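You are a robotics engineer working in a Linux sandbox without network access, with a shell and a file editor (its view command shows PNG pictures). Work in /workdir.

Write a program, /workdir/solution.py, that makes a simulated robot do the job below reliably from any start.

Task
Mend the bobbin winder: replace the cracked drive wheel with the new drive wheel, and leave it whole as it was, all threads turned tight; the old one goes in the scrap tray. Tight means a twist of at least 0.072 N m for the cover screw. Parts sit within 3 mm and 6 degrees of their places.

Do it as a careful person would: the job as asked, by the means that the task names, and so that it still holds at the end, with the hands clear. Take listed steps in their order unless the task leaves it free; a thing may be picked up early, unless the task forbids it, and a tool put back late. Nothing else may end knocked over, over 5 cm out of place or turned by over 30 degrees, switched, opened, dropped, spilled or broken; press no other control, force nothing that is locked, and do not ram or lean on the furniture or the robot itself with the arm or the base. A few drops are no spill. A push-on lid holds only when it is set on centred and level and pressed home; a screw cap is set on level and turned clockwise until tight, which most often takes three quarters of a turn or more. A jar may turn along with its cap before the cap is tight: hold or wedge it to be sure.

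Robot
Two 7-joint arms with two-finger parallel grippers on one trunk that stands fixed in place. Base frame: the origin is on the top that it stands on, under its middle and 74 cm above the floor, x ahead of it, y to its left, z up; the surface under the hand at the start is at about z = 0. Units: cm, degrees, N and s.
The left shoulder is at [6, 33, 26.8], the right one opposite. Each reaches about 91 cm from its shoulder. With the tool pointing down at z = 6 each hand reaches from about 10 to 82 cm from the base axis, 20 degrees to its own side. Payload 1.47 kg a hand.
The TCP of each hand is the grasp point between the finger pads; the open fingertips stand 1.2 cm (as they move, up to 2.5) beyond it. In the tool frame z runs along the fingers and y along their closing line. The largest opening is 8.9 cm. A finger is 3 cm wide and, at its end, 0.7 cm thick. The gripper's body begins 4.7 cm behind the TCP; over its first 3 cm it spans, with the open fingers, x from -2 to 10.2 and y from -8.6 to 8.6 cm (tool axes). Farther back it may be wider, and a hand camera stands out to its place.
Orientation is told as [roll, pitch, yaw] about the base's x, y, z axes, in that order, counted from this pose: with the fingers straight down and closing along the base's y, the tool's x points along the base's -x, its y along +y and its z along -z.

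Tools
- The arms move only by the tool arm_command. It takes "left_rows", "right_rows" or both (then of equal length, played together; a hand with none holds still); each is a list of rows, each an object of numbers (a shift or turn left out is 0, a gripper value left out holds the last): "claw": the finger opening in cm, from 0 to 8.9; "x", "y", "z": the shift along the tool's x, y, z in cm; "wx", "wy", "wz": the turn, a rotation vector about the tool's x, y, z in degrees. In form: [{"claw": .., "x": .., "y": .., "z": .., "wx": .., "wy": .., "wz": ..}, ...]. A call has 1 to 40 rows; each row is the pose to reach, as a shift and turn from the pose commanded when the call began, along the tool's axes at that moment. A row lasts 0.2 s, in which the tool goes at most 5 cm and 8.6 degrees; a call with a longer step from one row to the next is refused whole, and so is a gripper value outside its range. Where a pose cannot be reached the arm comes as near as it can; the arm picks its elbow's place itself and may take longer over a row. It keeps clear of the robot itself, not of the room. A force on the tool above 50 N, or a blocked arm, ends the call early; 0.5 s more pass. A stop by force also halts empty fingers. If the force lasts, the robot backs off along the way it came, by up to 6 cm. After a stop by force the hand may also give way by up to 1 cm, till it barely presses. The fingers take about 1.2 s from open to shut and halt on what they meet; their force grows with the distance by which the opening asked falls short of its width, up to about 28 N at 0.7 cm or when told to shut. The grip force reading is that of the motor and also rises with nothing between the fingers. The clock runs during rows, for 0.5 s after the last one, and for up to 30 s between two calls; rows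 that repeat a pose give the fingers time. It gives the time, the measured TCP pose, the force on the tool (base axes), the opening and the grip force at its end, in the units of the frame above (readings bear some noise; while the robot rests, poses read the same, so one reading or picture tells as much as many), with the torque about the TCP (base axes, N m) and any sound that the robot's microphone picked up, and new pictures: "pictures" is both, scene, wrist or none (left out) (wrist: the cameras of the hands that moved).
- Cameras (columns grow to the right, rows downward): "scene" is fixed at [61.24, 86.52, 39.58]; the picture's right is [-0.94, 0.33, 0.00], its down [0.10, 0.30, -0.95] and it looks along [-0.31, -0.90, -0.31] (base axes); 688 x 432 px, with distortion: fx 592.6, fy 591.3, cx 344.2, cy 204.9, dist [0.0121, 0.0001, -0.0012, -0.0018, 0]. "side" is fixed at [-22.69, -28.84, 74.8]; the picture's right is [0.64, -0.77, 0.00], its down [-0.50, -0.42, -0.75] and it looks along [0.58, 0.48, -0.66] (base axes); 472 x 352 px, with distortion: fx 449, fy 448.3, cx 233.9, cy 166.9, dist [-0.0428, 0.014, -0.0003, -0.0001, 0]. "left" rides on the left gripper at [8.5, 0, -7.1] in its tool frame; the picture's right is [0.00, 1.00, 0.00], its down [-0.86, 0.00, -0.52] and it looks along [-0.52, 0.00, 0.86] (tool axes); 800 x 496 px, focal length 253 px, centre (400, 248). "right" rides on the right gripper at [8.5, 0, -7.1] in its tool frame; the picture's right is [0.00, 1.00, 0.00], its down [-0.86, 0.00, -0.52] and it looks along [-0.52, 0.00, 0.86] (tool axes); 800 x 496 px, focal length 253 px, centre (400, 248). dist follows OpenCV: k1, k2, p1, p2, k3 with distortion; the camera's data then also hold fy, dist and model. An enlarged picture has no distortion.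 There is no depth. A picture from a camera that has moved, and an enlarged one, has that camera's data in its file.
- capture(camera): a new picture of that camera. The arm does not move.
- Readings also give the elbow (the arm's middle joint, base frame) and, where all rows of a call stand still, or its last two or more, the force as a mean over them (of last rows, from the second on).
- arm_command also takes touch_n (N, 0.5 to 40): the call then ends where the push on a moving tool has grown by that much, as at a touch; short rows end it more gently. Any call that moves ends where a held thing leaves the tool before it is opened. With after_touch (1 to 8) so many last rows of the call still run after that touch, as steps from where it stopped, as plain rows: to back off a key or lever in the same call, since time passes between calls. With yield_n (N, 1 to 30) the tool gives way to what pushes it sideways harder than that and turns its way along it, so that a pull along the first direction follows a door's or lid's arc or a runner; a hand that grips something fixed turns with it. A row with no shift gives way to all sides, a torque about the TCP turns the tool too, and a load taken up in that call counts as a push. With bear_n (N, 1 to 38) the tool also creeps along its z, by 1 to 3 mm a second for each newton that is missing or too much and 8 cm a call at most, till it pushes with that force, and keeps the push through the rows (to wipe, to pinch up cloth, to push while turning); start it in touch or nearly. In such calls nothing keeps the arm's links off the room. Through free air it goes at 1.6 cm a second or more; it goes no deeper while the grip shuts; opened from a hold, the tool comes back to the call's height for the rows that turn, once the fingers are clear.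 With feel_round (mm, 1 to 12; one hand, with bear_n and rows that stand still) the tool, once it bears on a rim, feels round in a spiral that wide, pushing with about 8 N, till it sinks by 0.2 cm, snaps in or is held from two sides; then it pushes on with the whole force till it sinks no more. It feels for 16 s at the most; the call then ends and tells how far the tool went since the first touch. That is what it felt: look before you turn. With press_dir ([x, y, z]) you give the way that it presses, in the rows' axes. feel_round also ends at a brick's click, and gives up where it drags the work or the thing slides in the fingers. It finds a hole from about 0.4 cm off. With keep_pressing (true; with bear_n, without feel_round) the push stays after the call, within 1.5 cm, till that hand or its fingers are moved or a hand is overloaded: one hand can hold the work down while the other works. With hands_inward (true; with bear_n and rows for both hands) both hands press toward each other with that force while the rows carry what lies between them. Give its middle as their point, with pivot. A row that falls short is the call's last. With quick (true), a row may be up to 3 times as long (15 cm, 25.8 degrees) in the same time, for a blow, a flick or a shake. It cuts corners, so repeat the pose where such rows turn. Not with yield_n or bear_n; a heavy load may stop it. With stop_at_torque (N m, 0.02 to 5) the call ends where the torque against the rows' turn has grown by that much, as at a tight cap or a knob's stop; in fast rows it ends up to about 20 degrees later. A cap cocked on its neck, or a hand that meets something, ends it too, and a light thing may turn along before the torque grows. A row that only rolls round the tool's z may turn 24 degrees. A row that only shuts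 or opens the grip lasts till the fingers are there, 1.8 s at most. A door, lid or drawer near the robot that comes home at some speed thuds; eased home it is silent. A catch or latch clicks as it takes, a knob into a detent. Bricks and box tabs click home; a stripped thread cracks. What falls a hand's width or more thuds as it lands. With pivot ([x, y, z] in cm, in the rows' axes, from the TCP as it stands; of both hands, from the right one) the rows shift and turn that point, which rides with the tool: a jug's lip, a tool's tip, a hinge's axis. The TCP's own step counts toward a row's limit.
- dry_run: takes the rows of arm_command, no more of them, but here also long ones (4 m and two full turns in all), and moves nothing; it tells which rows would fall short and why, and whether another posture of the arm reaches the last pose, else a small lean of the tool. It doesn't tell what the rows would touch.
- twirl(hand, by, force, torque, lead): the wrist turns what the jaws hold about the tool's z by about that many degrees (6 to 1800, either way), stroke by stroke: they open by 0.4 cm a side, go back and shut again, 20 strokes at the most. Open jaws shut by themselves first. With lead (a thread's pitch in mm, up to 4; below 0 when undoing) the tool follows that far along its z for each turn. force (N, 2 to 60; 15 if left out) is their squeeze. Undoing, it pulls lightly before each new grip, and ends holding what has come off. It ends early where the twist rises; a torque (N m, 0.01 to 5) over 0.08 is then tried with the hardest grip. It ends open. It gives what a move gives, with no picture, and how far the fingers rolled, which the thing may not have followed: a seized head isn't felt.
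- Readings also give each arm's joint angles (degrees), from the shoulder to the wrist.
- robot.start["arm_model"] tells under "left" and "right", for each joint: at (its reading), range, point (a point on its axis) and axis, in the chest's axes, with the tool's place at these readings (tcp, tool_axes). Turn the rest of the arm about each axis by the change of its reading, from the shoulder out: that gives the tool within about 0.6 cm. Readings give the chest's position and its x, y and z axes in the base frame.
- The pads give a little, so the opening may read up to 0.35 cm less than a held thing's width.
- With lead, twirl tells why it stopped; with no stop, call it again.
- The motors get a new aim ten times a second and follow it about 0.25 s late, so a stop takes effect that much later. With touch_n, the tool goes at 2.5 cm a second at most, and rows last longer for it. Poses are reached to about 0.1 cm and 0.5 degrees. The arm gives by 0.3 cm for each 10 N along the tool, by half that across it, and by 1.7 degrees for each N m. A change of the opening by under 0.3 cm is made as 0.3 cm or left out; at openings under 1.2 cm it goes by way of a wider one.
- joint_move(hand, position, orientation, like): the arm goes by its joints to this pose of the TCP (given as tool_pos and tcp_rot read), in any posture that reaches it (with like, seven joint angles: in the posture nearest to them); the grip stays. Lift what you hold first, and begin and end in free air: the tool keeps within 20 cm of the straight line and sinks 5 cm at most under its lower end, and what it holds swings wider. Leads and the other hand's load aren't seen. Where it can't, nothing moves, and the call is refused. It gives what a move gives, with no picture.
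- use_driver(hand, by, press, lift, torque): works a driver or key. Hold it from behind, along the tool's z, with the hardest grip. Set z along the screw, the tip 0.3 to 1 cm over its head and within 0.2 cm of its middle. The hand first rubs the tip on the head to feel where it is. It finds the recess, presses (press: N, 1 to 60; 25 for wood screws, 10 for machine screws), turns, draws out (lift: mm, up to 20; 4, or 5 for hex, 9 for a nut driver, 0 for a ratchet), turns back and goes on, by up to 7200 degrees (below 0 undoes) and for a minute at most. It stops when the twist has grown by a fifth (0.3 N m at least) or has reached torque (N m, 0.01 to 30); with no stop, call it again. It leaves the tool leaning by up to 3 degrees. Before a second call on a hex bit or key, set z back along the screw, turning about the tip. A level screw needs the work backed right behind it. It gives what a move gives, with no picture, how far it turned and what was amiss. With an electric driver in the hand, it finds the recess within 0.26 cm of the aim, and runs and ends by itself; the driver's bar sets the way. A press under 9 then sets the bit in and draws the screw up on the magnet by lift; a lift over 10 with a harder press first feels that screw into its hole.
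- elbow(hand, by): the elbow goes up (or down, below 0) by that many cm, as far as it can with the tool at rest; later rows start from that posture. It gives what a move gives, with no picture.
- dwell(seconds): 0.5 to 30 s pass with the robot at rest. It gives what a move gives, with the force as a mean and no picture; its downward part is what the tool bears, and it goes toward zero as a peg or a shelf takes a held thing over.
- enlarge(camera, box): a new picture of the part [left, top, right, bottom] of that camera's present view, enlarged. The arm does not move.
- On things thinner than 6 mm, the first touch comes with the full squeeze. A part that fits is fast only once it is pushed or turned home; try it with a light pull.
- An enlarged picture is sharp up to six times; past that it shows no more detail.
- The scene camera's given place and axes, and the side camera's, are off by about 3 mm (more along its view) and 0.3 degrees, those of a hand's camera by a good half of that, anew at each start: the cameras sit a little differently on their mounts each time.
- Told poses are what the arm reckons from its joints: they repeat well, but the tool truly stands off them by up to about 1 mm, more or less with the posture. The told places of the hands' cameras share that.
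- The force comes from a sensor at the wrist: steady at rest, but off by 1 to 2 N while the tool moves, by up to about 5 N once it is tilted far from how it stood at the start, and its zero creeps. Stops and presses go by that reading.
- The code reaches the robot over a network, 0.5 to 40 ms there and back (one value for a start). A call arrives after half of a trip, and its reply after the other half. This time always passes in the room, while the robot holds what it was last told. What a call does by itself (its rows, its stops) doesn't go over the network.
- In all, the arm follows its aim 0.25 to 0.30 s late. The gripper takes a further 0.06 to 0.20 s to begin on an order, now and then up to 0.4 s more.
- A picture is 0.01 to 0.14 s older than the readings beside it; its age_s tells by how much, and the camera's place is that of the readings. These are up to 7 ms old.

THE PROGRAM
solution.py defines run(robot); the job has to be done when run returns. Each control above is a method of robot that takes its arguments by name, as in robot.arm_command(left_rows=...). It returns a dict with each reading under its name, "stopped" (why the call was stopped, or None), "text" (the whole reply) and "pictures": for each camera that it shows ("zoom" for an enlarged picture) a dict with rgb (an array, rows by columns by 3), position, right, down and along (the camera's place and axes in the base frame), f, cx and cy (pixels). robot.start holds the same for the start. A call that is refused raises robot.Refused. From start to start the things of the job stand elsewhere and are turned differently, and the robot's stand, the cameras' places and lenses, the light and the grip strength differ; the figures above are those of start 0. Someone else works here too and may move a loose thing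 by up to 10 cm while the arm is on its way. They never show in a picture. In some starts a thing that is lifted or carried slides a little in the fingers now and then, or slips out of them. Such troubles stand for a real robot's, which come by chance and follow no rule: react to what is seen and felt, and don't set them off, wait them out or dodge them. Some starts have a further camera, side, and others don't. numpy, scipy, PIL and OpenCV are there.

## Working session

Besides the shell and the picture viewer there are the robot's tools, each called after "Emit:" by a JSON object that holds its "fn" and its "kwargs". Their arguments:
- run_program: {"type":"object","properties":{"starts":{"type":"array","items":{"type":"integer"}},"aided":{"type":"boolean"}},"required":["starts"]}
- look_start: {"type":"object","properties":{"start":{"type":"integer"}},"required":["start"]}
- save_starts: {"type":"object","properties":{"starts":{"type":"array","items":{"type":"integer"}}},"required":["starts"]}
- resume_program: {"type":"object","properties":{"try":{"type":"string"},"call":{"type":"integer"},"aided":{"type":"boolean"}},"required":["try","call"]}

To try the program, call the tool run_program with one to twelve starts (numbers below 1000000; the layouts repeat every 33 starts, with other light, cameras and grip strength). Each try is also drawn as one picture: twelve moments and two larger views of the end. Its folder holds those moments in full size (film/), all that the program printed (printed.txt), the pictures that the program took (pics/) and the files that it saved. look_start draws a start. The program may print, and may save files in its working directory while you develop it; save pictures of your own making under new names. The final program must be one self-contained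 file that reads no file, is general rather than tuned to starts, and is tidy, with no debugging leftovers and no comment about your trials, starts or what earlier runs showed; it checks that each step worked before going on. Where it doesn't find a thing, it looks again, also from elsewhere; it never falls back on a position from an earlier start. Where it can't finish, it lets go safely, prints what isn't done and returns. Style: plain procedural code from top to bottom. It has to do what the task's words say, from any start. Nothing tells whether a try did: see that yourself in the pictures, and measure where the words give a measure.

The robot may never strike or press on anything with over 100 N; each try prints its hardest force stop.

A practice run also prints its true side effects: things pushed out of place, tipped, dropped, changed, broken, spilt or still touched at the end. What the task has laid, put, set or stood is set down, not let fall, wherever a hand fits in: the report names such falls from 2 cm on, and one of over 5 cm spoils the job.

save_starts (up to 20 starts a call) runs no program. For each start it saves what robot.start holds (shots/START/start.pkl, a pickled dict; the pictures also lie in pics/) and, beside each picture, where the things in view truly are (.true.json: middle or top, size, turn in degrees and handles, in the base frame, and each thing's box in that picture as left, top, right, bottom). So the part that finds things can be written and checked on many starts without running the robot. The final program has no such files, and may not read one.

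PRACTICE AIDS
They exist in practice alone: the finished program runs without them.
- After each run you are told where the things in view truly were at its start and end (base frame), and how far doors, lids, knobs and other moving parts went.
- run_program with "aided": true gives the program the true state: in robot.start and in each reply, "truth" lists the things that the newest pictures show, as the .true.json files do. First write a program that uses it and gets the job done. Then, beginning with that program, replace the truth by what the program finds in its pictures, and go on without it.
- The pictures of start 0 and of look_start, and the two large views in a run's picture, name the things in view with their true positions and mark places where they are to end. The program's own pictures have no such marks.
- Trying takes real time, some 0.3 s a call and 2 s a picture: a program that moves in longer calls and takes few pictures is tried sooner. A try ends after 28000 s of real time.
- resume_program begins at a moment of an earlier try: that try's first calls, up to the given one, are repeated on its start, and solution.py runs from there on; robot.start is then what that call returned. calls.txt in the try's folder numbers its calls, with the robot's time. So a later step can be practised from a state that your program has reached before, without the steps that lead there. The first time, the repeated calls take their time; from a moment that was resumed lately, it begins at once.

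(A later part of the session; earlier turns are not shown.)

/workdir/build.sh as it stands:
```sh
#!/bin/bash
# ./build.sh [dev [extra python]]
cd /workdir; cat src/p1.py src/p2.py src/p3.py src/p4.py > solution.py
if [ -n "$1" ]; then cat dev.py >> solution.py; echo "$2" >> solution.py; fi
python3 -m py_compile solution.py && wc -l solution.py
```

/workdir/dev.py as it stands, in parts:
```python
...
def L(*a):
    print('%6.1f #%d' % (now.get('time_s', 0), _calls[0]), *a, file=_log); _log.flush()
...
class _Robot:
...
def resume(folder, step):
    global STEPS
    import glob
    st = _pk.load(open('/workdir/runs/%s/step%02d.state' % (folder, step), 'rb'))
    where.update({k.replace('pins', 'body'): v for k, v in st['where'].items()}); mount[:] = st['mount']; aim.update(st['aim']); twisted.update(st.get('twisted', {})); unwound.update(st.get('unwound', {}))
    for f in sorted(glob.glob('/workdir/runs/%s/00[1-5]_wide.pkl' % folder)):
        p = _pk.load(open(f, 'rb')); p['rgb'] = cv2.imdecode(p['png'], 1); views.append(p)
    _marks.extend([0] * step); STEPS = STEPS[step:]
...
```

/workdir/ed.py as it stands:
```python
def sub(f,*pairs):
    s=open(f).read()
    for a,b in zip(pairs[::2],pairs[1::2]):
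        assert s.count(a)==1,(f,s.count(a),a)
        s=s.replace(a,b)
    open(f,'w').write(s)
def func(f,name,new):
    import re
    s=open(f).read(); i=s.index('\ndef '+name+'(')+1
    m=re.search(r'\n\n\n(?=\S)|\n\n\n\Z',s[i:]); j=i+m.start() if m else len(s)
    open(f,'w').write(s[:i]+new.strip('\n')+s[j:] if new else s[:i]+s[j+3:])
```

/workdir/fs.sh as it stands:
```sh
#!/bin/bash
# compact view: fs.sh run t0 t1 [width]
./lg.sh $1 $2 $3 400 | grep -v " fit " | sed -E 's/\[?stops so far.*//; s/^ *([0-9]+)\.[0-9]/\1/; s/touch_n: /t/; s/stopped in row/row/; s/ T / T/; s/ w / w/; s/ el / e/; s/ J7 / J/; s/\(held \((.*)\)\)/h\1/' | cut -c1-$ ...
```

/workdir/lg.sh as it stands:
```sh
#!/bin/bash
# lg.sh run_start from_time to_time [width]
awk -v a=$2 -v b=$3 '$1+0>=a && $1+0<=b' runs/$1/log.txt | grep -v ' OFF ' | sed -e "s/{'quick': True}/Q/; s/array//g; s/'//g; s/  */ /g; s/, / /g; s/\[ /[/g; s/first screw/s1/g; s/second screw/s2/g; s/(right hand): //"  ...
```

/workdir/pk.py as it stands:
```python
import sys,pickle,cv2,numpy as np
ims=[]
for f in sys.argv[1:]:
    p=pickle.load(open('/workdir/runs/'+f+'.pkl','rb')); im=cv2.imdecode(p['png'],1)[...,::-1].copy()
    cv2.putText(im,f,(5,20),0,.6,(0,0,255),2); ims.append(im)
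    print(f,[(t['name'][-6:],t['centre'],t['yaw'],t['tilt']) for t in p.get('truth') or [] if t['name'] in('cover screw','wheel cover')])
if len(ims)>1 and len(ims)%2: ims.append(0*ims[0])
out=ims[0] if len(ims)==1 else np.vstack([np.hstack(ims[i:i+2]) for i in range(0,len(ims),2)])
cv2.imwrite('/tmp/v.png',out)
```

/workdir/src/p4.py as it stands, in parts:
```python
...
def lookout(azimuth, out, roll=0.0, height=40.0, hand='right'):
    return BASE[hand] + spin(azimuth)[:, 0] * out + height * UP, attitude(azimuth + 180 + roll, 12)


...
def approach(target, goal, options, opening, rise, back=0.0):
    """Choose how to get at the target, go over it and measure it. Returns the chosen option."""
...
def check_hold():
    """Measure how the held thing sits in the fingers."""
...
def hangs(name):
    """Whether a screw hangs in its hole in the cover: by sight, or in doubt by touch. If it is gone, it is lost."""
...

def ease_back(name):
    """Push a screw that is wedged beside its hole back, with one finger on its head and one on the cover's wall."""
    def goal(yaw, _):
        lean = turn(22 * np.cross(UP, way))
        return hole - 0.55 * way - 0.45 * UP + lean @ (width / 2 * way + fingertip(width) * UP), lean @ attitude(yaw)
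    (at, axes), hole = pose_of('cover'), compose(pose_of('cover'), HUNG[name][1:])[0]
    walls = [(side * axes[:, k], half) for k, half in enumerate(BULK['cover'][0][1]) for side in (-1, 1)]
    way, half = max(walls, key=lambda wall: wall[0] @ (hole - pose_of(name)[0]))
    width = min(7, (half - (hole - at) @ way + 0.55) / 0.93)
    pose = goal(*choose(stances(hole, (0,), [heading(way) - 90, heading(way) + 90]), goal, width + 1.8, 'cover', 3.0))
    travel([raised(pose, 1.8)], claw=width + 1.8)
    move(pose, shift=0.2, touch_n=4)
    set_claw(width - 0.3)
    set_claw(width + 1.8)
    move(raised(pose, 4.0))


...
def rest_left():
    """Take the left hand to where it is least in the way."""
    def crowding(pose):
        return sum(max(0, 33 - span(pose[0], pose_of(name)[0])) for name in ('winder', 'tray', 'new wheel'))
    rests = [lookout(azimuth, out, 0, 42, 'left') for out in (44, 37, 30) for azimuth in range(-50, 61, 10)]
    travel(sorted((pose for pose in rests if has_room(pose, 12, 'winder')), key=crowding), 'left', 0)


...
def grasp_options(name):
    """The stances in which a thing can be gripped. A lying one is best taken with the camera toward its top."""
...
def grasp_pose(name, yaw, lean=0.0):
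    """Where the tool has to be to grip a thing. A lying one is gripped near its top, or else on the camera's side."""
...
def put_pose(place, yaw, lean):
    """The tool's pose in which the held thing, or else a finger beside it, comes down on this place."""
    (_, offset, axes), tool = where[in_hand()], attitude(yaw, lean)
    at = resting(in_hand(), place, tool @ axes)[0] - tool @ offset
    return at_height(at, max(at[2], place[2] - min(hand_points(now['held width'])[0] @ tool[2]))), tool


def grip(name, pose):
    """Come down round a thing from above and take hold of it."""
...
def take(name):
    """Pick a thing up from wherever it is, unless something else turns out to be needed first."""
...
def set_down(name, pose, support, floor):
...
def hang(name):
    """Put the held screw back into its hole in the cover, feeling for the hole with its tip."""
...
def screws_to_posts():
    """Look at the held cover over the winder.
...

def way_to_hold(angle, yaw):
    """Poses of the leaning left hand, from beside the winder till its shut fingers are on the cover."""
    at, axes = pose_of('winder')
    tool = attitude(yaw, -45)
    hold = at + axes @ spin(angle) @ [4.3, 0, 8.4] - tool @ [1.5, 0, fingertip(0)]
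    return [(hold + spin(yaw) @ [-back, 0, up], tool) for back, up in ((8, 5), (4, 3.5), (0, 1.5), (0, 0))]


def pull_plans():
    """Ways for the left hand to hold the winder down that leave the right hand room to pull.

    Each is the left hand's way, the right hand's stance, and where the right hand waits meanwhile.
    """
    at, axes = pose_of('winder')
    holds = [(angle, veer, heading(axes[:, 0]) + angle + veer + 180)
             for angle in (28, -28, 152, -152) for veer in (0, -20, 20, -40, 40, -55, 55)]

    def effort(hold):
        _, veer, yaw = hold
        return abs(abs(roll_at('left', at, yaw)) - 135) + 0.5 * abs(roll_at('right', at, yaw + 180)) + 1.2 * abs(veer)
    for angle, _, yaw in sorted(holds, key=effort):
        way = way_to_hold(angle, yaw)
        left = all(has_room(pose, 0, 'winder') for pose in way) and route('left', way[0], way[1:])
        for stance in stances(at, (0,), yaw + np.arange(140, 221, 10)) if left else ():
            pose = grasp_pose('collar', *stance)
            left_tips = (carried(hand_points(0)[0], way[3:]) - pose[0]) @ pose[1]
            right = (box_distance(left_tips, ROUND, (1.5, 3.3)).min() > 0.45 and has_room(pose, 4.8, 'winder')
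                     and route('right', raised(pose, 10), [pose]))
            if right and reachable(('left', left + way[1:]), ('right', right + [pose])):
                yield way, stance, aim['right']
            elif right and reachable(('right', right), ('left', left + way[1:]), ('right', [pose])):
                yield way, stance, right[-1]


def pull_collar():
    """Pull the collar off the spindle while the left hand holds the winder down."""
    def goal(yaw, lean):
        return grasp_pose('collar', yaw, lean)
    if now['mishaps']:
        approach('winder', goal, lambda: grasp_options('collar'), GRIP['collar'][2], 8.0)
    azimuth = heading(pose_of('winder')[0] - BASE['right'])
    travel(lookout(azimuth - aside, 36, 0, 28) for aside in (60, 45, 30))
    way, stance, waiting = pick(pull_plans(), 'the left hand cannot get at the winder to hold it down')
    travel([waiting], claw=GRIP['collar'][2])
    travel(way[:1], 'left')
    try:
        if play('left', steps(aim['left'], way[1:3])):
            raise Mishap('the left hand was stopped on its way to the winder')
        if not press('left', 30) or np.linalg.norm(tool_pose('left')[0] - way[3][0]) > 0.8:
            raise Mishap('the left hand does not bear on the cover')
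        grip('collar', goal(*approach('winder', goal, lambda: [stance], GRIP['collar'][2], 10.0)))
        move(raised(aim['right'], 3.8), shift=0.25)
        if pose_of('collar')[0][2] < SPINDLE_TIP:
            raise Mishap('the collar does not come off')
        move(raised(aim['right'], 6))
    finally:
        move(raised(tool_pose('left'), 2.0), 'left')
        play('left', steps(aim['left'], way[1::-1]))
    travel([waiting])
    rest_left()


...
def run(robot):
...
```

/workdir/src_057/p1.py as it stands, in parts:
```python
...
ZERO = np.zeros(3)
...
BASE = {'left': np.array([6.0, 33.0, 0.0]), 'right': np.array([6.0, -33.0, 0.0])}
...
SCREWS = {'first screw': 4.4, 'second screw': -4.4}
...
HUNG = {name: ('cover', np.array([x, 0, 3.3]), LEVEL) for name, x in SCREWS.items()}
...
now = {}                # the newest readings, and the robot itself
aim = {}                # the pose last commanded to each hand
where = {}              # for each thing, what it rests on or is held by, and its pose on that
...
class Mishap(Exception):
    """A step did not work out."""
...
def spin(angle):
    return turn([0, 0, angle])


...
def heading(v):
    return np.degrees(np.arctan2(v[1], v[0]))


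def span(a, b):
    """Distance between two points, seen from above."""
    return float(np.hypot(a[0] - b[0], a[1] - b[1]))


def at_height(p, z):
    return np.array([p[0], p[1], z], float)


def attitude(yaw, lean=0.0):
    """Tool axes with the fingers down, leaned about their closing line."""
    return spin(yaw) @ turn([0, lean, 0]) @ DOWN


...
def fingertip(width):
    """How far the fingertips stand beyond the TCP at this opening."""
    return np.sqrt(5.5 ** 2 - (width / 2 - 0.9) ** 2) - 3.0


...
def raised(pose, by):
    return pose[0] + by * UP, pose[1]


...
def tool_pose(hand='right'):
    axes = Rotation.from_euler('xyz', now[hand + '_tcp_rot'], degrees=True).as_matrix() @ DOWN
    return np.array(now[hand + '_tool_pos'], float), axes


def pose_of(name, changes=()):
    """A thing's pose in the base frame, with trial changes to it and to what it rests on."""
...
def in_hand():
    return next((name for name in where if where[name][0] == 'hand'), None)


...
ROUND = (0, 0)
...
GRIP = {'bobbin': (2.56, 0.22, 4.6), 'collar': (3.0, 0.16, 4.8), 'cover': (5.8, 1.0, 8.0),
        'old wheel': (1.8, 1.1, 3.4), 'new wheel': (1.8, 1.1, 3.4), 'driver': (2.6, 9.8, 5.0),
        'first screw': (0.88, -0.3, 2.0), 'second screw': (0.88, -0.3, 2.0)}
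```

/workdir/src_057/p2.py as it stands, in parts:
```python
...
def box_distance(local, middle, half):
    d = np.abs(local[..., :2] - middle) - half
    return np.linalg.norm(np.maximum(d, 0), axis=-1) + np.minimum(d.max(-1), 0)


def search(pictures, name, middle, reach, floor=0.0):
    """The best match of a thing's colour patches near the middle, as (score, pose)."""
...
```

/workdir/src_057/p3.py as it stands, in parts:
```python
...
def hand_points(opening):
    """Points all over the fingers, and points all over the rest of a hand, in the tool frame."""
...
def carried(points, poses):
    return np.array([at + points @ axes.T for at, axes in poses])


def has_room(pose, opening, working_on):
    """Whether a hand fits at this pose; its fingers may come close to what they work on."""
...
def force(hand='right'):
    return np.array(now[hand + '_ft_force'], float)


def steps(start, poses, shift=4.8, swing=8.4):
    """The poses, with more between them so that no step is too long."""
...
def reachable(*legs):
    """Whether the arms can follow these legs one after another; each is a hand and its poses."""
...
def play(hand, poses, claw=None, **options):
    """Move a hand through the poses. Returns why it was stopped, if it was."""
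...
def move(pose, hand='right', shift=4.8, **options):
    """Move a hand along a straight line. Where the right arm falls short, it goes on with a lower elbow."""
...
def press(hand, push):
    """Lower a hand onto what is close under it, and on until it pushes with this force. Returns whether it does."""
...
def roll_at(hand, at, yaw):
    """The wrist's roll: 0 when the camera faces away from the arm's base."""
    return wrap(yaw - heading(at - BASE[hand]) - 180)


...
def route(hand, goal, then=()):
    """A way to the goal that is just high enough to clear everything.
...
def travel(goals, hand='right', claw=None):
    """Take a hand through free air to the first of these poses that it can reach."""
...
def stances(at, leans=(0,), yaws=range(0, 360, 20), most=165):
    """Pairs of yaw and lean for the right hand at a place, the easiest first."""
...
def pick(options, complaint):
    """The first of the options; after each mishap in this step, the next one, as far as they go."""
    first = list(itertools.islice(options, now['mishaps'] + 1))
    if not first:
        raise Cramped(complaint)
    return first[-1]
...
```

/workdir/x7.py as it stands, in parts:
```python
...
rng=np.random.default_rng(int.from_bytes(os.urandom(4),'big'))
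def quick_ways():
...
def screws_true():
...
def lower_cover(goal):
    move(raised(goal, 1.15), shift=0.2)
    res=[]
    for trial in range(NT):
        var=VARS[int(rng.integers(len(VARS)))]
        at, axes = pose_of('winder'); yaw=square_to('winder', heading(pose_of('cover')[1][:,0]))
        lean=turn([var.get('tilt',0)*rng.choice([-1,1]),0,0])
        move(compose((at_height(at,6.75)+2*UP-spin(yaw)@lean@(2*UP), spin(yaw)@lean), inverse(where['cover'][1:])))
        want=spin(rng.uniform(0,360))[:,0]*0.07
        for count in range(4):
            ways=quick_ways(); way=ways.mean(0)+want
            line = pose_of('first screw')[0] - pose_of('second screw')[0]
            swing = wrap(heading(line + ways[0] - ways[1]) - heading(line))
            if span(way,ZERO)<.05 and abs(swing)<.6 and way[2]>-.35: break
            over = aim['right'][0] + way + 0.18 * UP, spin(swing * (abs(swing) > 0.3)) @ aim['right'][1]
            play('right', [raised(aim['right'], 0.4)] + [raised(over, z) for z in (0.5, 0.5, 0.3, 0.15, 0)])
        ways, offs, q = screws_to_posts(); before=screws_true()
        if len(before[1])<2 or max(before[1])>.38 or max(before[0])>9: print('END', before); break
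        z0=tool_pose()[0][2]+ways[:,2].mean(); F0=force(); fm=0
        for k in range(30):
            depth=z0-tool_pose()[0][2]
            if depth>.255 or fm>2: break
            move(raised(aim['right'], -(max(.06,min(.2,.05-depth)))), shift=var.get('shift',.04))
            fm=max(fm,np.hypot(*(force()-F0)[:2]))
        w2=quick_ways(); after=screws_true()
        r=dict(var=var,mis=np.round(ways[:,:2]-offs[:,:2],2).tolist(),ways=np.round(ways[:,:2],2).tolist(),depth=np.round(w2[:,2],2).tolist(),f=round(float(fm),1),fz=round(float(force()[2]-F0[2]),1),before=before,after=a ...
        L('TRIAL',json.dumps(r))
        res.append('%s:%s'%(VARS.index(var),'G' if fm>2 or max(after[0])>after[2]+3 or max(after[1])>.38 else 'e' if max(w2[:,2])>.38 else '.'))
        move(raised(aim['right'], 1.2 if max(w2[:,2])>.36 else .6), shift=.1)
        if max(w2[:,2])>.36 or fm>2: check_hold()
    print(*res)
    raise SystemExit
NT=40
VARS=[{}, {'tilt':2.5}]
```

```bash
cd /workdir; nproc; grep TRIAL runs/063_start99/log.txt | sed 's/.*TRIAL //; s/"//g; s/, / /g' | cut -c1-200 | head -40
```

```text
2
{var: {tilt: 2.5} mis: [[-0.14 0.29] [-0.06 0.05]] ways: [[-0.08 0.06] [-0.06 0.06]] depth: [0.51 0.46] f: 0.5 fz: -2.9 before: [[2 2] [0.05 0.11] 2] after: [[0 0] [0.12 0.11] 2]}
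{var: {tilt: 2.5} mis: [[0.08 -0.06] [0.06 -0.19]] ways: [[-0.01 -0.12] [0.01 -0.12]] depth: [0.32 0.34] f: 0.1 fz: 0.2 before: [[2 2] [0.05 0.15] 2] after: [[2 2] [0.05 0.05] 2]}
{var: {tilt: 2.5} mis: [[-0.05 0.16] [-0.03 0.07]] ways: [[0.03 0.01] [0.06 0.01]] depth: [0.31 0.44] f: 0.8 fz: -1.6 before: [[2 2] [0.11 0.12] 2] after: [[0 31] [0.12 0.15] 2]}
{var: {} mis: [[0.04 0.16] [-0.06 0.02]] ways: [[0.01 0.1] [0.0 0.1]] depth: [0.36 0.35] f: 0.4 fz: -0.2 before: [[0 0] [0.12 0.11] 0] after: [[0 0] [0.18 0.11] 0]}
{var: {} mis: [[0.06 -0.02] [0.02 -0.11]] ways: [[0.07 0.01] [0.06 0.01]] depth: [0.33 0.32] f: 0.3 fz: 0.1 before: [[0 0] [0.12 0.11] 0] after: [[0 0] [0.12 0.05] 0]}
{var: {tilt: 2.5} mis: [[-0.11 0.05] [-0.05 -0.1]] ways: [[-0.02 -0.01] [0.04 -0.01]] depth: [0.48 0.45] f: 0.5 fz: -2.0 before: [[2 2] [0.05 0.05] 2] after: [[0 0] [0.05 0.05] 2]}
{var: {tilt: 2.5} mis: [[0.02 0.13] [-0.09 -0.01]] ways: [[-0.01 -0.01] [-0.02 -0.01]] depth: [0.26 0.24] f: 0.2 fz: 0.1 before: [[2 2] [0.05 0.18] 2] after: [[2 2] [0.05 0.05] 2]}
{var: {} mis: [[-0.08 -0.02] [-0.07 -0.08]] ways: [[-0.03 -0.05] [-0.04 -0.05]] depth: [0.46 0.43] f: 0.6 fz: -2.6 before: [[0 0] [0.05 0.05] 0] after: [[0 0] [0.05 0.05] 0]}
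{var: {} mis: [[0.13 0.1] [0.09 -0.06]] ways: [[0.07 -0.03] [0.07 -0.03]] depth: [0.3 0.28] f: 0.2 fz: 0.0 before: [[0 0] [0.05 0.05] 0] after: [[0 0] [0.05 0.05] 0]}
{var: {} mis: [[-0.18 0.06] [-0.14 -0.09]] ways: [[-0.09 -0.05] [-0.07 -0.05]] depth: [0.28 0.35] f: 0.3 fz: 0.2 before: [[0 0] [0.15 0.15] 0] after: [[0 0] [0.05 0.05] 0]}
{var: {tilt: 2.5} mis: [[0.11 0.08] [0.11 -0.04]] ways: [[0.0 -0.01] [0.02 -0.01]] depth: [0.29 0.29] f: 0.9 fz: -0.5 before: [[2 2] [0.15 0.15] 2] after: [[2 2] [0.16 0.1] 2]}
{var: {} mis: [[0.02 0.03] [0.05 -0.08]] ways: [[-0.03 0.03] [-0.04 0.03]] depth: [0.36 0.34] f: 1.4 fz: 0.2 before: [[0 0] [0.05 0.05] 0] after: [[9 0] [0.4 0.18] 0]}
```

```bash
cd /workdir; python3 - <<'E'
from ed import *
s=open('x7.py').read()
a=s.index("        ways, offs, q = screws_to_posts(); before"); b=s.index("    print(*res)")
s=s[:a]+'''        else: ways=quick_ways()
        before=screws_true()
        if len(before[1])<2 or max(before[1])>.38 or max(before[0])>9: print('END', before); break
        z0=tool_pose()[0][2]+ways[:,2].mean(); F0=force(); fm=0; p0=tool_pose()[0]
        for k in range(30):
            depth=z0-tool_pose()[0][2]
            if depth>var['from']: break
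            move(raised(aim['right'], -max(.06,var['from']-depth)), shift=.04)
        if var['how']=='row': move(raised(aim['right'], depth-var['to']), shift=var['shift'])
        fm=np.hypot(*(force()-F0)[:2])
        w2=quick_ways(); after=screws_true()
        r=dict(var=VARS.index(var),ways=np.round(ways[:,:2].mean(0),2).tolist(),drift=np.round((tool_pose()[0]-p0)[:2],2).tolist(),d0=round(depth,2),depth=np.round(w2[:,2],2).tolist(),f=round(float(fm),1),fz=round(float(force()[2]-F0[2]),1),before=before,after=after)
        L('TRIAL',json.dumps(r))
        res.append('%s:%s'%(VARS.index(var),'G' if len(after[0])<2 or max(after[0])>2 or max(after[1])>.38 else 'e' if max(w2[:,2])>.38 else '.'))
        move(raised(aim['right'], 1.2), shift=.2)
        check_hold()
'''+s[b:]
s=s.replace("want=spin(rng.uniform(0,360))[:,0]*0.07","want=spin(rng.uniform(0,360))[:,0]*0.05").replace("span(way,ZERO)<.05","span(way,ZERO)<.06").replace("print(*res)","print(''.join(res).replace(':',''))")
s=s[:s.index('VARS=[{}')]+"VARS=[{'from':.08,'how':'row','to':.65,'shift':1}]\n"
open('x7.py','w').write(s)
E
./build.sh dev "$(cat x7.py)"
```

```text
1981 solution.py
```

Emit:
{"fn": "resume_program", "kwargs": {"try": "058_start99", "call": 234, "aided": true}}

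```text
start 99: the program ran to its end; ended at 392 s after 37 calls; force stops 0; side effects: bw hood is still touched; picture: runs/064_start99/film.png
truly, at the start (base frame, cm): bobbin winder middle [18.6, 1.2, 5.5], turned -88.0 degrees; new drive wheel middle [41.3, 9.1, 1.1], turned -4.0 degrees; wheel cover middle [18.5, 4.2, 6.9], turned -88.0 degrees; bobbin middle [18.5, 4.2, 10.0], turned -88.0 degrees; cover screw middle [18.4, 8.6, 8.0], turned -88.0 degrees; cover screw middle [18.6, -0.2, 8.0], turned -88.0 degrees; bobbin collar middle [18.5, 4.2, 9.0], turned -88.0 degrees; scrap top [35.8, 27.7, 0.4], turned -109.0 degrees; leaflet middle [56.7, 11.9, 13.3], turned -93.0 degrees; cross screwdriver middle [34.1, -24.1, 7.8], turned -90.0 degrees; scrap tray middle [35.8, 27.7, 1.1], turned -109.0 degrees
truly, at the end (base frame, cm): bobbin winder middle [18.6, 1.2, 5.5], turned -88.0 degrees; new drive wheel middle [18.5, 4.2, 6.9], turned 2.0 degrees; wheel cover middle [18.6, 4.1, 8.0], turned -88.0 degrees; bobbin middle [33.5, 0.2, 0.6], turned -107.0 degrees; cover screw middle [18.5, 8.5, 9.1], turned 14.0 degrees; cover screw middle [18.2, -0.1, 9.1], turned 7.0 degrees; bobbin collar middle [31.5, 9.4, 0.5], turned 97.0 degrees; cracked drive wheel middle [35.8, 27.7, 1.5], turned -96.0 degrees; scrap top [35.8, 27.7, 0.4], turned -109.0 degrees; scrap tray middle [35.8, 27.7, 1.1], turned -109.0 degrees; cross screwdriver middle [34.1, -24.1, 7.8], turned -90.0 degrees; leaflet middle [56.7, 11.9, 13.3], turned -93.0 degrees
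END ([0, 1], [0.05, 0.59], 0)
0G
```

```bash
cd /workdir; cat > tr.sh <<'E'
#!/bin/bash
grep TRIAL $(ls -d runs/* | tail -1)/log.txt | sed 's/.*TRIAL //; s/"//g; s/, / /g; s/before.*after//; s/0\././g' | cut -c1-200 | tail -${1:-6}
E
chmod +x tr.sh; ./tr.sh 8
```

```text
{var: 0 ways: [.02 -.07] drift: [-.04 -.03] d0: .1 depth: [.64 .64] f: .1 fz: -.2 : [[0 10] [.15 .63] 0]}
```

```bash
cd /workdir; python3 - <<'E'
import re,numpy as np
out=[]
for l in open('runs/063_start99/log.txt'):
    if 'POSTS' in l: out=[]
    m=re.search(r" r (\d+) .*held', array\(\[([^\]]*)",l)
    if m: out.append(np.array(m.group(2).split(','),float))
    if 'TRIAL' in l: print(' | '.join('%.2f (%d,%d)'%(p[2],*np.round(100*(p-out[0])[:2])) for p in out), l[l.index('after'):].strip()[7:17])
E
python3 - <<'E'
import glob,pickle,cv2,numpy as np
fs=sorted(glob.glob('/workdir/runs/064_start99/*.pkl'))[-4:]
print(fs)
import subprocess
subprocess.run(['python3','/workdir/pk.py']+[f[len('/workdir/runs/'):-4] for f in fs[:2]])
E
```

```text
6.51 (0,0) | 6.38 (-2,-1) | 6.39 (-1,1) | 6.26 (0,-2) | 6.28 (1,0) | 6.03 (-2,-10)  [[0, 0], 
6.57 (0,0) | 6.38 (1,-1) | 6.35 (0,-2) | 6.22 (-1,-3)  [[2, 2], 
6.48 (0,0) | 6.49 (0,0) | 6.32 (-2,0) | 6.33 (-2,0) | 6.12 (-6,-8)  [[0, 31],
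6.51 (0,0) | 6.46 (0,0) | 6.38 (0,1) | 6.26 (-1,0) | 6.18 (-4,-2)  [[0, 0], 
6.51 (0,0) | 6.47 (-2,-1) | 6.32 (-3,0) | 6.34 (-2,0) | 6.21 (-3,-1)  [[0, 0], 
6.61 (0,0) | 6.44 (-2,-4) | 6.41 (-3,-5) | 6.26 (-2,-8) | 6.28 (-1,-7) | 6.05 (-2,-14)  [[0, 0], 
6.52 (0,0) | 6.40 (1,-4) | 6.41 (1,-3) | 6.27 (-1,-3)  [[2, 2], 
6.51 (0,0) | 6.53 (1,1) | 6.42 (0,1) | 6.43 (0,2) | 6.28 (0,3) | 6.29 (0,3) | 6.07 (-2,-6)  [[0, 0], 
6.49 (0,0) | 6.46 (0,-1) | 6.34 (2,0) | 6.36 (3,1) | 6.21 (1,-1)  [[0, 0], 
6.54 (0,0) | 6.40 (-2,-2) | 6.29 (-2,-1) | 6.30 (-2,0) | 6.18 (-3,-2)  [[0, 0], 
6.59 (0,0) | 6.49 (3,-1) | 6.36 (0,-2) | 6.37 (0,-1) | 6.22 (-2,0)  [[2, 2], 
6.53 (0,0) | 6.38 (0,0) | 6.39 (1,0) | 6.24 (-1,0) | 6.25 (0,0) | 6.15 (3,-3)  [[9, 0], 
064_start99/008_winder [(' cover', [18.5, 4.2, 8.0], -88.0, 0), (' screw', [18.3, 8.6, 9.0], 14.0, 0), (' screw', [18.6, -0.2, 9.0], 15.0, 0)]
064_start99/009_winder [(' cover', [18.4, 4.2, 7.2], -88.0, 0), (' screw', [18.4, 8.6, 8.5], 14.0, 0), (' screw', [18.0, 0.1, 8.4], 7.0, 10)]
['/workdir/runs/064_start99/008_winder.pkl', '/workdir/runs/064_start99/009_winder.pkl', '/workdir/runs/064_start99/010_cover.pkl', '/workdir/runs/064_start99/011_winder.pkl']
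```

View /tmp/v.png

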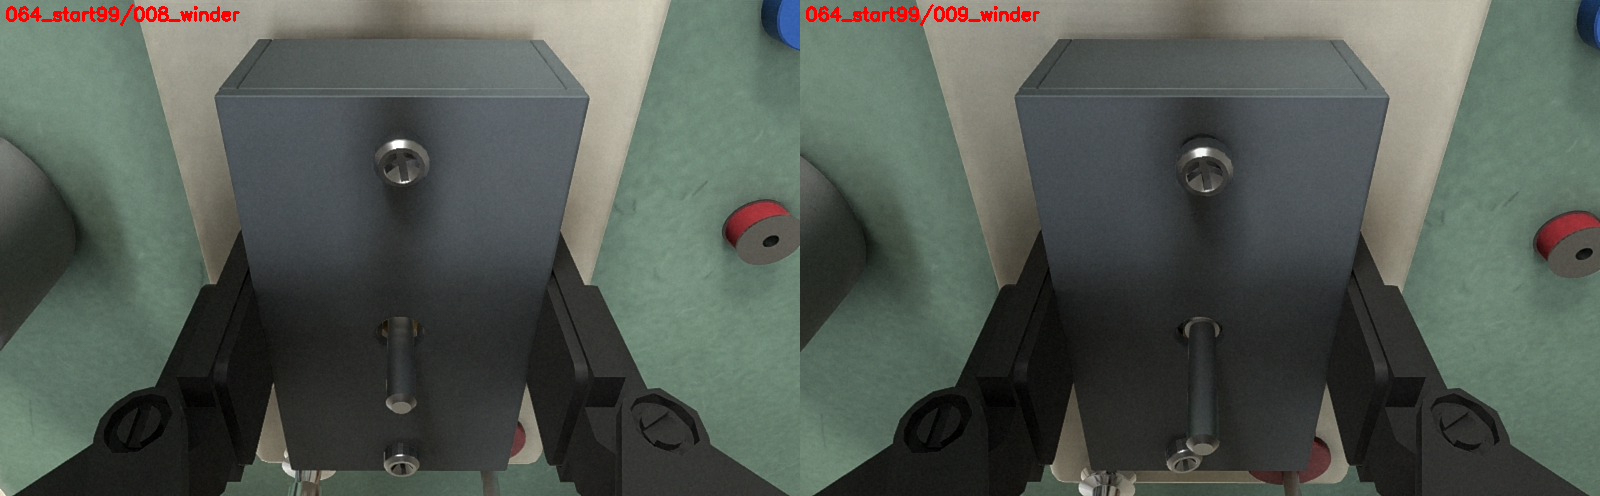

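```bash
cd /workdir; python3 - <<'E'
from ed import *
f='src/p4.py'
func(f,'ease_back','')
func(f,'way_to_hold','''def way_to_hold(at, yaw):
    """Poses of the leaning left hand, from beside the cover till its shut fingers are on its top at this place."""
    tool = attitude(yaw, -45)
    hold = at_height(at, pose_of('cover')[0][2] + 2.9) - tool @ [1.5, 0, fingertip(0)]
    return [(hold + spin(yaw) @ [-back, 0, up], tool) for back, up in ((8, 5), (4, 3.5), (0, 1.5), (0, 0))]
''')
func(f,'pull_plans','''def pull_plans(name):
    """Ways for the left hand to hold the cover down that leave the right hand room to pull a part off it.

    Each is the left hand's way, the right hand's stance, and where the right hand waits meanwhile.
    """
    at, support = pose_of(name)[0], where[name][0]
    angles = {'collar': (28, -28, 152, -152), 'first screw': (170, -170), 'second screw': (10, -10)}[name]
    holds = [(heading(pose_of('cover')[1][:, 0]) + angle + veer + 180, veer)
             for angle in angles for veer in (0, -20, 20, -40, 40, -55, 55)]

    def effort(hold):
        yaw, veer = hold
        return abs(abs(roll_at('left', at, yaw)) - 135) + 0.5 * abs(roll_at('right', at, yaw + 180)) + 1.2 * abs(veer)
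    for yaw, veer in sorted(holds, key=effort):
        way = way_to_hold(at - 4.3 * spin(yaw - veer)[:, 0], yaw)
        left = all(has_room(pose, 0, support) for pose in way) and route('left', way[0], way[1:])
        for stance in stances(at, (0,), yaw + np.arange(140, 221, 10)) if left else ():
            pose = grasp_pose(name, *stance)
            left_tips = (carried(hand_points(0)[0], way[3:]) - pose[0]) @ pose[1]
            right = (box_distance(left_tips, ROUND, (1.5, 3.3)).min() > 0.45 and has_room(pose, 4.8, support)
                     and route('right', raised(pose, 10), [pose]))
            if right and reachable(('left', left + way[1:]), ('right', right + [pose])):
                yield way, stance, aim['right']
            elif right and reachable(('right', right), ('left', left + way[1:]), ('right', [pose])):
                yield way, stance, right[-1]
''')
func(f,'pull_collar','''def pull(name):
    """Pull the collar off the spindle, or a wedged screw out of the cover, while the left hand holds the cover down."""
    def goal(yaw, lean):
        return grasp_pose(name, yaw, lean)
    support, opening, height = where[name][0], GRIP[name][2], pose_of(name)[0][2]
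    if now['mishaps']:
        approach(support, goal, lambda: grasp_options(name), opening, 8.0)
    azimuth = heading(pose_of(name)[0] - BASE['right'])
    travel(lookout(azimuth - aside, 36, 0, 28) for aside in (60, 45, 30))
    way, stance, waiting = pick(pull_plans(name), f'the left hand cannot get at the {support} to hold it down')
    travel([waiting], claw=opening)
    travel(way[:1], 'left')
    try:
        if play('left', steps(aim['left'], way[1:3])):
            raise Mishap(f'the left hand was stopped on its way to the {support}')
        if not press('left', 30) or np.linalg.norm(tool_pose('left')[0] - way[3][0]) > 0.8:
            raise Mishap('the left hand does not bear on the cover')
        grip(name, goal(*approach(support, goal, lambda: [stance], opening, 10.0)))
        move(raised(aim['right'], 3.8), shift=0.25)
        if pose_of(name)[0][2] < height + 2.5:
            raise Mishap(f'the {name} does not come off')
        move(raised(aim['right'], 6))
    finally:
        move(raised(tool_pose('left'), 2.0), 'left')
        play('left', steps(aim['left'], way[1::-1]))
    travel([waiting])
    rest_left()
''')
sub(f,"            pull_collar()","            pull(name)")
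E
cat > x6.py <<'E'
resume('058_start98', 9)
_mv=move
def move(pose, hand='right', shift=4.8, **o):
    if shift==0.25 and hand=='right' and in_hand() in SCREWS and not o:
        for k in range(14): _mv(raised(aim['right'],.15),shift=.05)
    return _mv(pose,hand,shift,**o)
def run(robot):
    now.update(robot.start, robot=_Robot(robot)); now['mishaps']=0
    for h in BASE: aim[h]=tool_pose(h)
    def goal(yaw, lean): return grasp_pose('cover', yaw, lean)
    take('cover')
    set_down('cover', put_pose(np.array([42.,-9,0]), -90, 0), 'table', 0.)
    approach('cover', goal, lambda: grasp_options('cover'), 8, 8.0)
    for n in SCREWS:
        ok=hangs(n); off=where[n][1]-HUNG[n][1]; print(n, ok, off)
        if span(off,ZERO)>.3: bad=n
    pull(bad); hang(bad)
E
./build.sh dev "$(cat x6.py)"
```

```text
1928 solution.py
```

Emit:
{"fn": "resume_program", "kwargs": {"try": "058_start98", "call": 429, "aided": true}}

```text
start 98: the program crashed; ended at 494 s after 56 calls; force stops 0; side effects: none; picture: runs/065_start98/film.png
truly, at the start (base frame, cm): bobbin winder middle [23.7, -20.1, 5.5], turned -96.0 degrees; new drive wheel middle [44.8, -17.6, 1.1], turned -48.0 degrees; wheel cover middle [24.0, -17.1, 6.9], turned -96.0 degrees; bobbin middle [24.0, -17.1, 10.0], turned -96.0 degrees; cover screw middle [24.4, -12.8, 8.0], turned -96.0 degrees; cover screw middle [23.5, -21.5, 8.0], turned -96.0 degrees; bobbin collar middle [24.0, -17.1, 9.0], turned -96.0 degrees; scrap top [23.4, 9.6, 0.4], turned -59.0 degrees; leaflet middle [59.4, -7.5, 13.3], turned -55.0 degrees; cross screwdriver middle [52.3, -31.7, 7.8], turned -48.0 degrees; scrap tray middle [23.4, 9.6, 1.1], turned -59.0 degrees
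truly, at the end (base frame, cm): bobbin winder middle [23.4, -20.3, 5.5], turned -95.0 degrees; new drive wheel middle [23.6, -17.4, 6.9], turned 38.0 degrees; wheel cover middle [42.3, -9.3, 1.5], turned -89.0 degrees; bobbin middle [32.0, -2.2, 0.6], turned -96.0 degrees; cover screw middle [42.3, -4.9, 2.5], turned 1.0 degrees; cover screw middle [42.2, -13.2, 2.4], turned -23.0 degrees; bobbin collar middle [36.8, -21.0, 0.5], turned 39.0 degrees; cracked drive wheel middle [23.3, 9.7, 1.5], turned -76.0 degrees; scrap top [23.4, 9.7, 0.4], turned -60.0 degrees; leaflet middle [59.5, -7.5, 13.3], turned -55.0 degrees; scrap tray middle [23.4, 9.7, 1.1], turned -60.0 degrees; cross screwdriver middle [52.3, -31.7, 7.8], turned -48.0 degrees
first screw True [-0.51 -0.06  0.  ]
second screw True [ 0.03  0.06 -0.  ]
Traceback (most recent call last):
  File "solution.py", line 1928, in run
    pull(bad); hang(bad)
    ~~~~^^^^^
  File "solution.py", line 1513, in pull
    grip(name, goal(*approach(support, goal, lambda: [stance], opening, 10.0)))
    ~~~~^^^^^^^^^^^^^^^^^^^^^^^^^^^^^^^^^^^^^^^^^^^^^^^^^^^^^^^^^^^^^^^^^^^^^^^
  File "solution.py", line 1882, in grip
    _grip(name, pose); _armed.clear()
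    ~~~~~^^^^^^^^^^^^
  File "solution.py", line 1231, in grip
    raise Mishap(f'the fingers did not close on the {name}')
<run_path>.Mishap: the fingers did not close on the first screw
```

```bash
cd /workdir; ./fs.sh 065_start98 480 560 130 | grep -E "#[0-9]+ [rl] " | sed -E 's/\] \[[-0-9. ]+\] F/] F/; s/ e[0-9]+ J.*//' | head -44
```

```text
480 #41 l 4 [40.96 -8.22 5.54] F [-6.5 6.6 24.9] T0.1 w0.0
481 #42 l 2 [40.97 -8.24 5.54] F [-6.0 7.1 26.4] T0.1 w0.0
482 #43 l 2 [40.98 -8.25 5.54] F [-6.7 7.8 28.4] T0.12 w0.0
483 #44 l 1 [40.99 -8.26 5.54] F [-6.6 7.9 28.3] T0.1 w0.0
486 #47 r 8 Q [41.96 -12.92 15.46] F [0.1 0.0 -0.2] T0.01 w2.0
488 #50 r 2 Q [42.05 -13.13 8.68] F [-0.1 -0.1 -0.1] T0.02 w2.0
488 #52 r 1 [42.02 -13.11 6.25] F [-0.1 0.0 -0.3] T0.02 w2.0
490 #53 r 2 {t5} [42.02 -13.11 5.42] F [-0.1 -0.1 0.0] T0.02 w2.0
491 #54 r 1 [42.21 -13.09 5.64] F [-0.3 0.0 0.7] T0.02 w0.0
492 #55 l 1 [40.94 -8.29 7.59] F [-1.4 0.7 -0.1] T0.08 w0.0
494 #56 l 2 [36.92 -1.2 10.72] F [-2.0 1.0 -0.4] T0.13 w0.0
```

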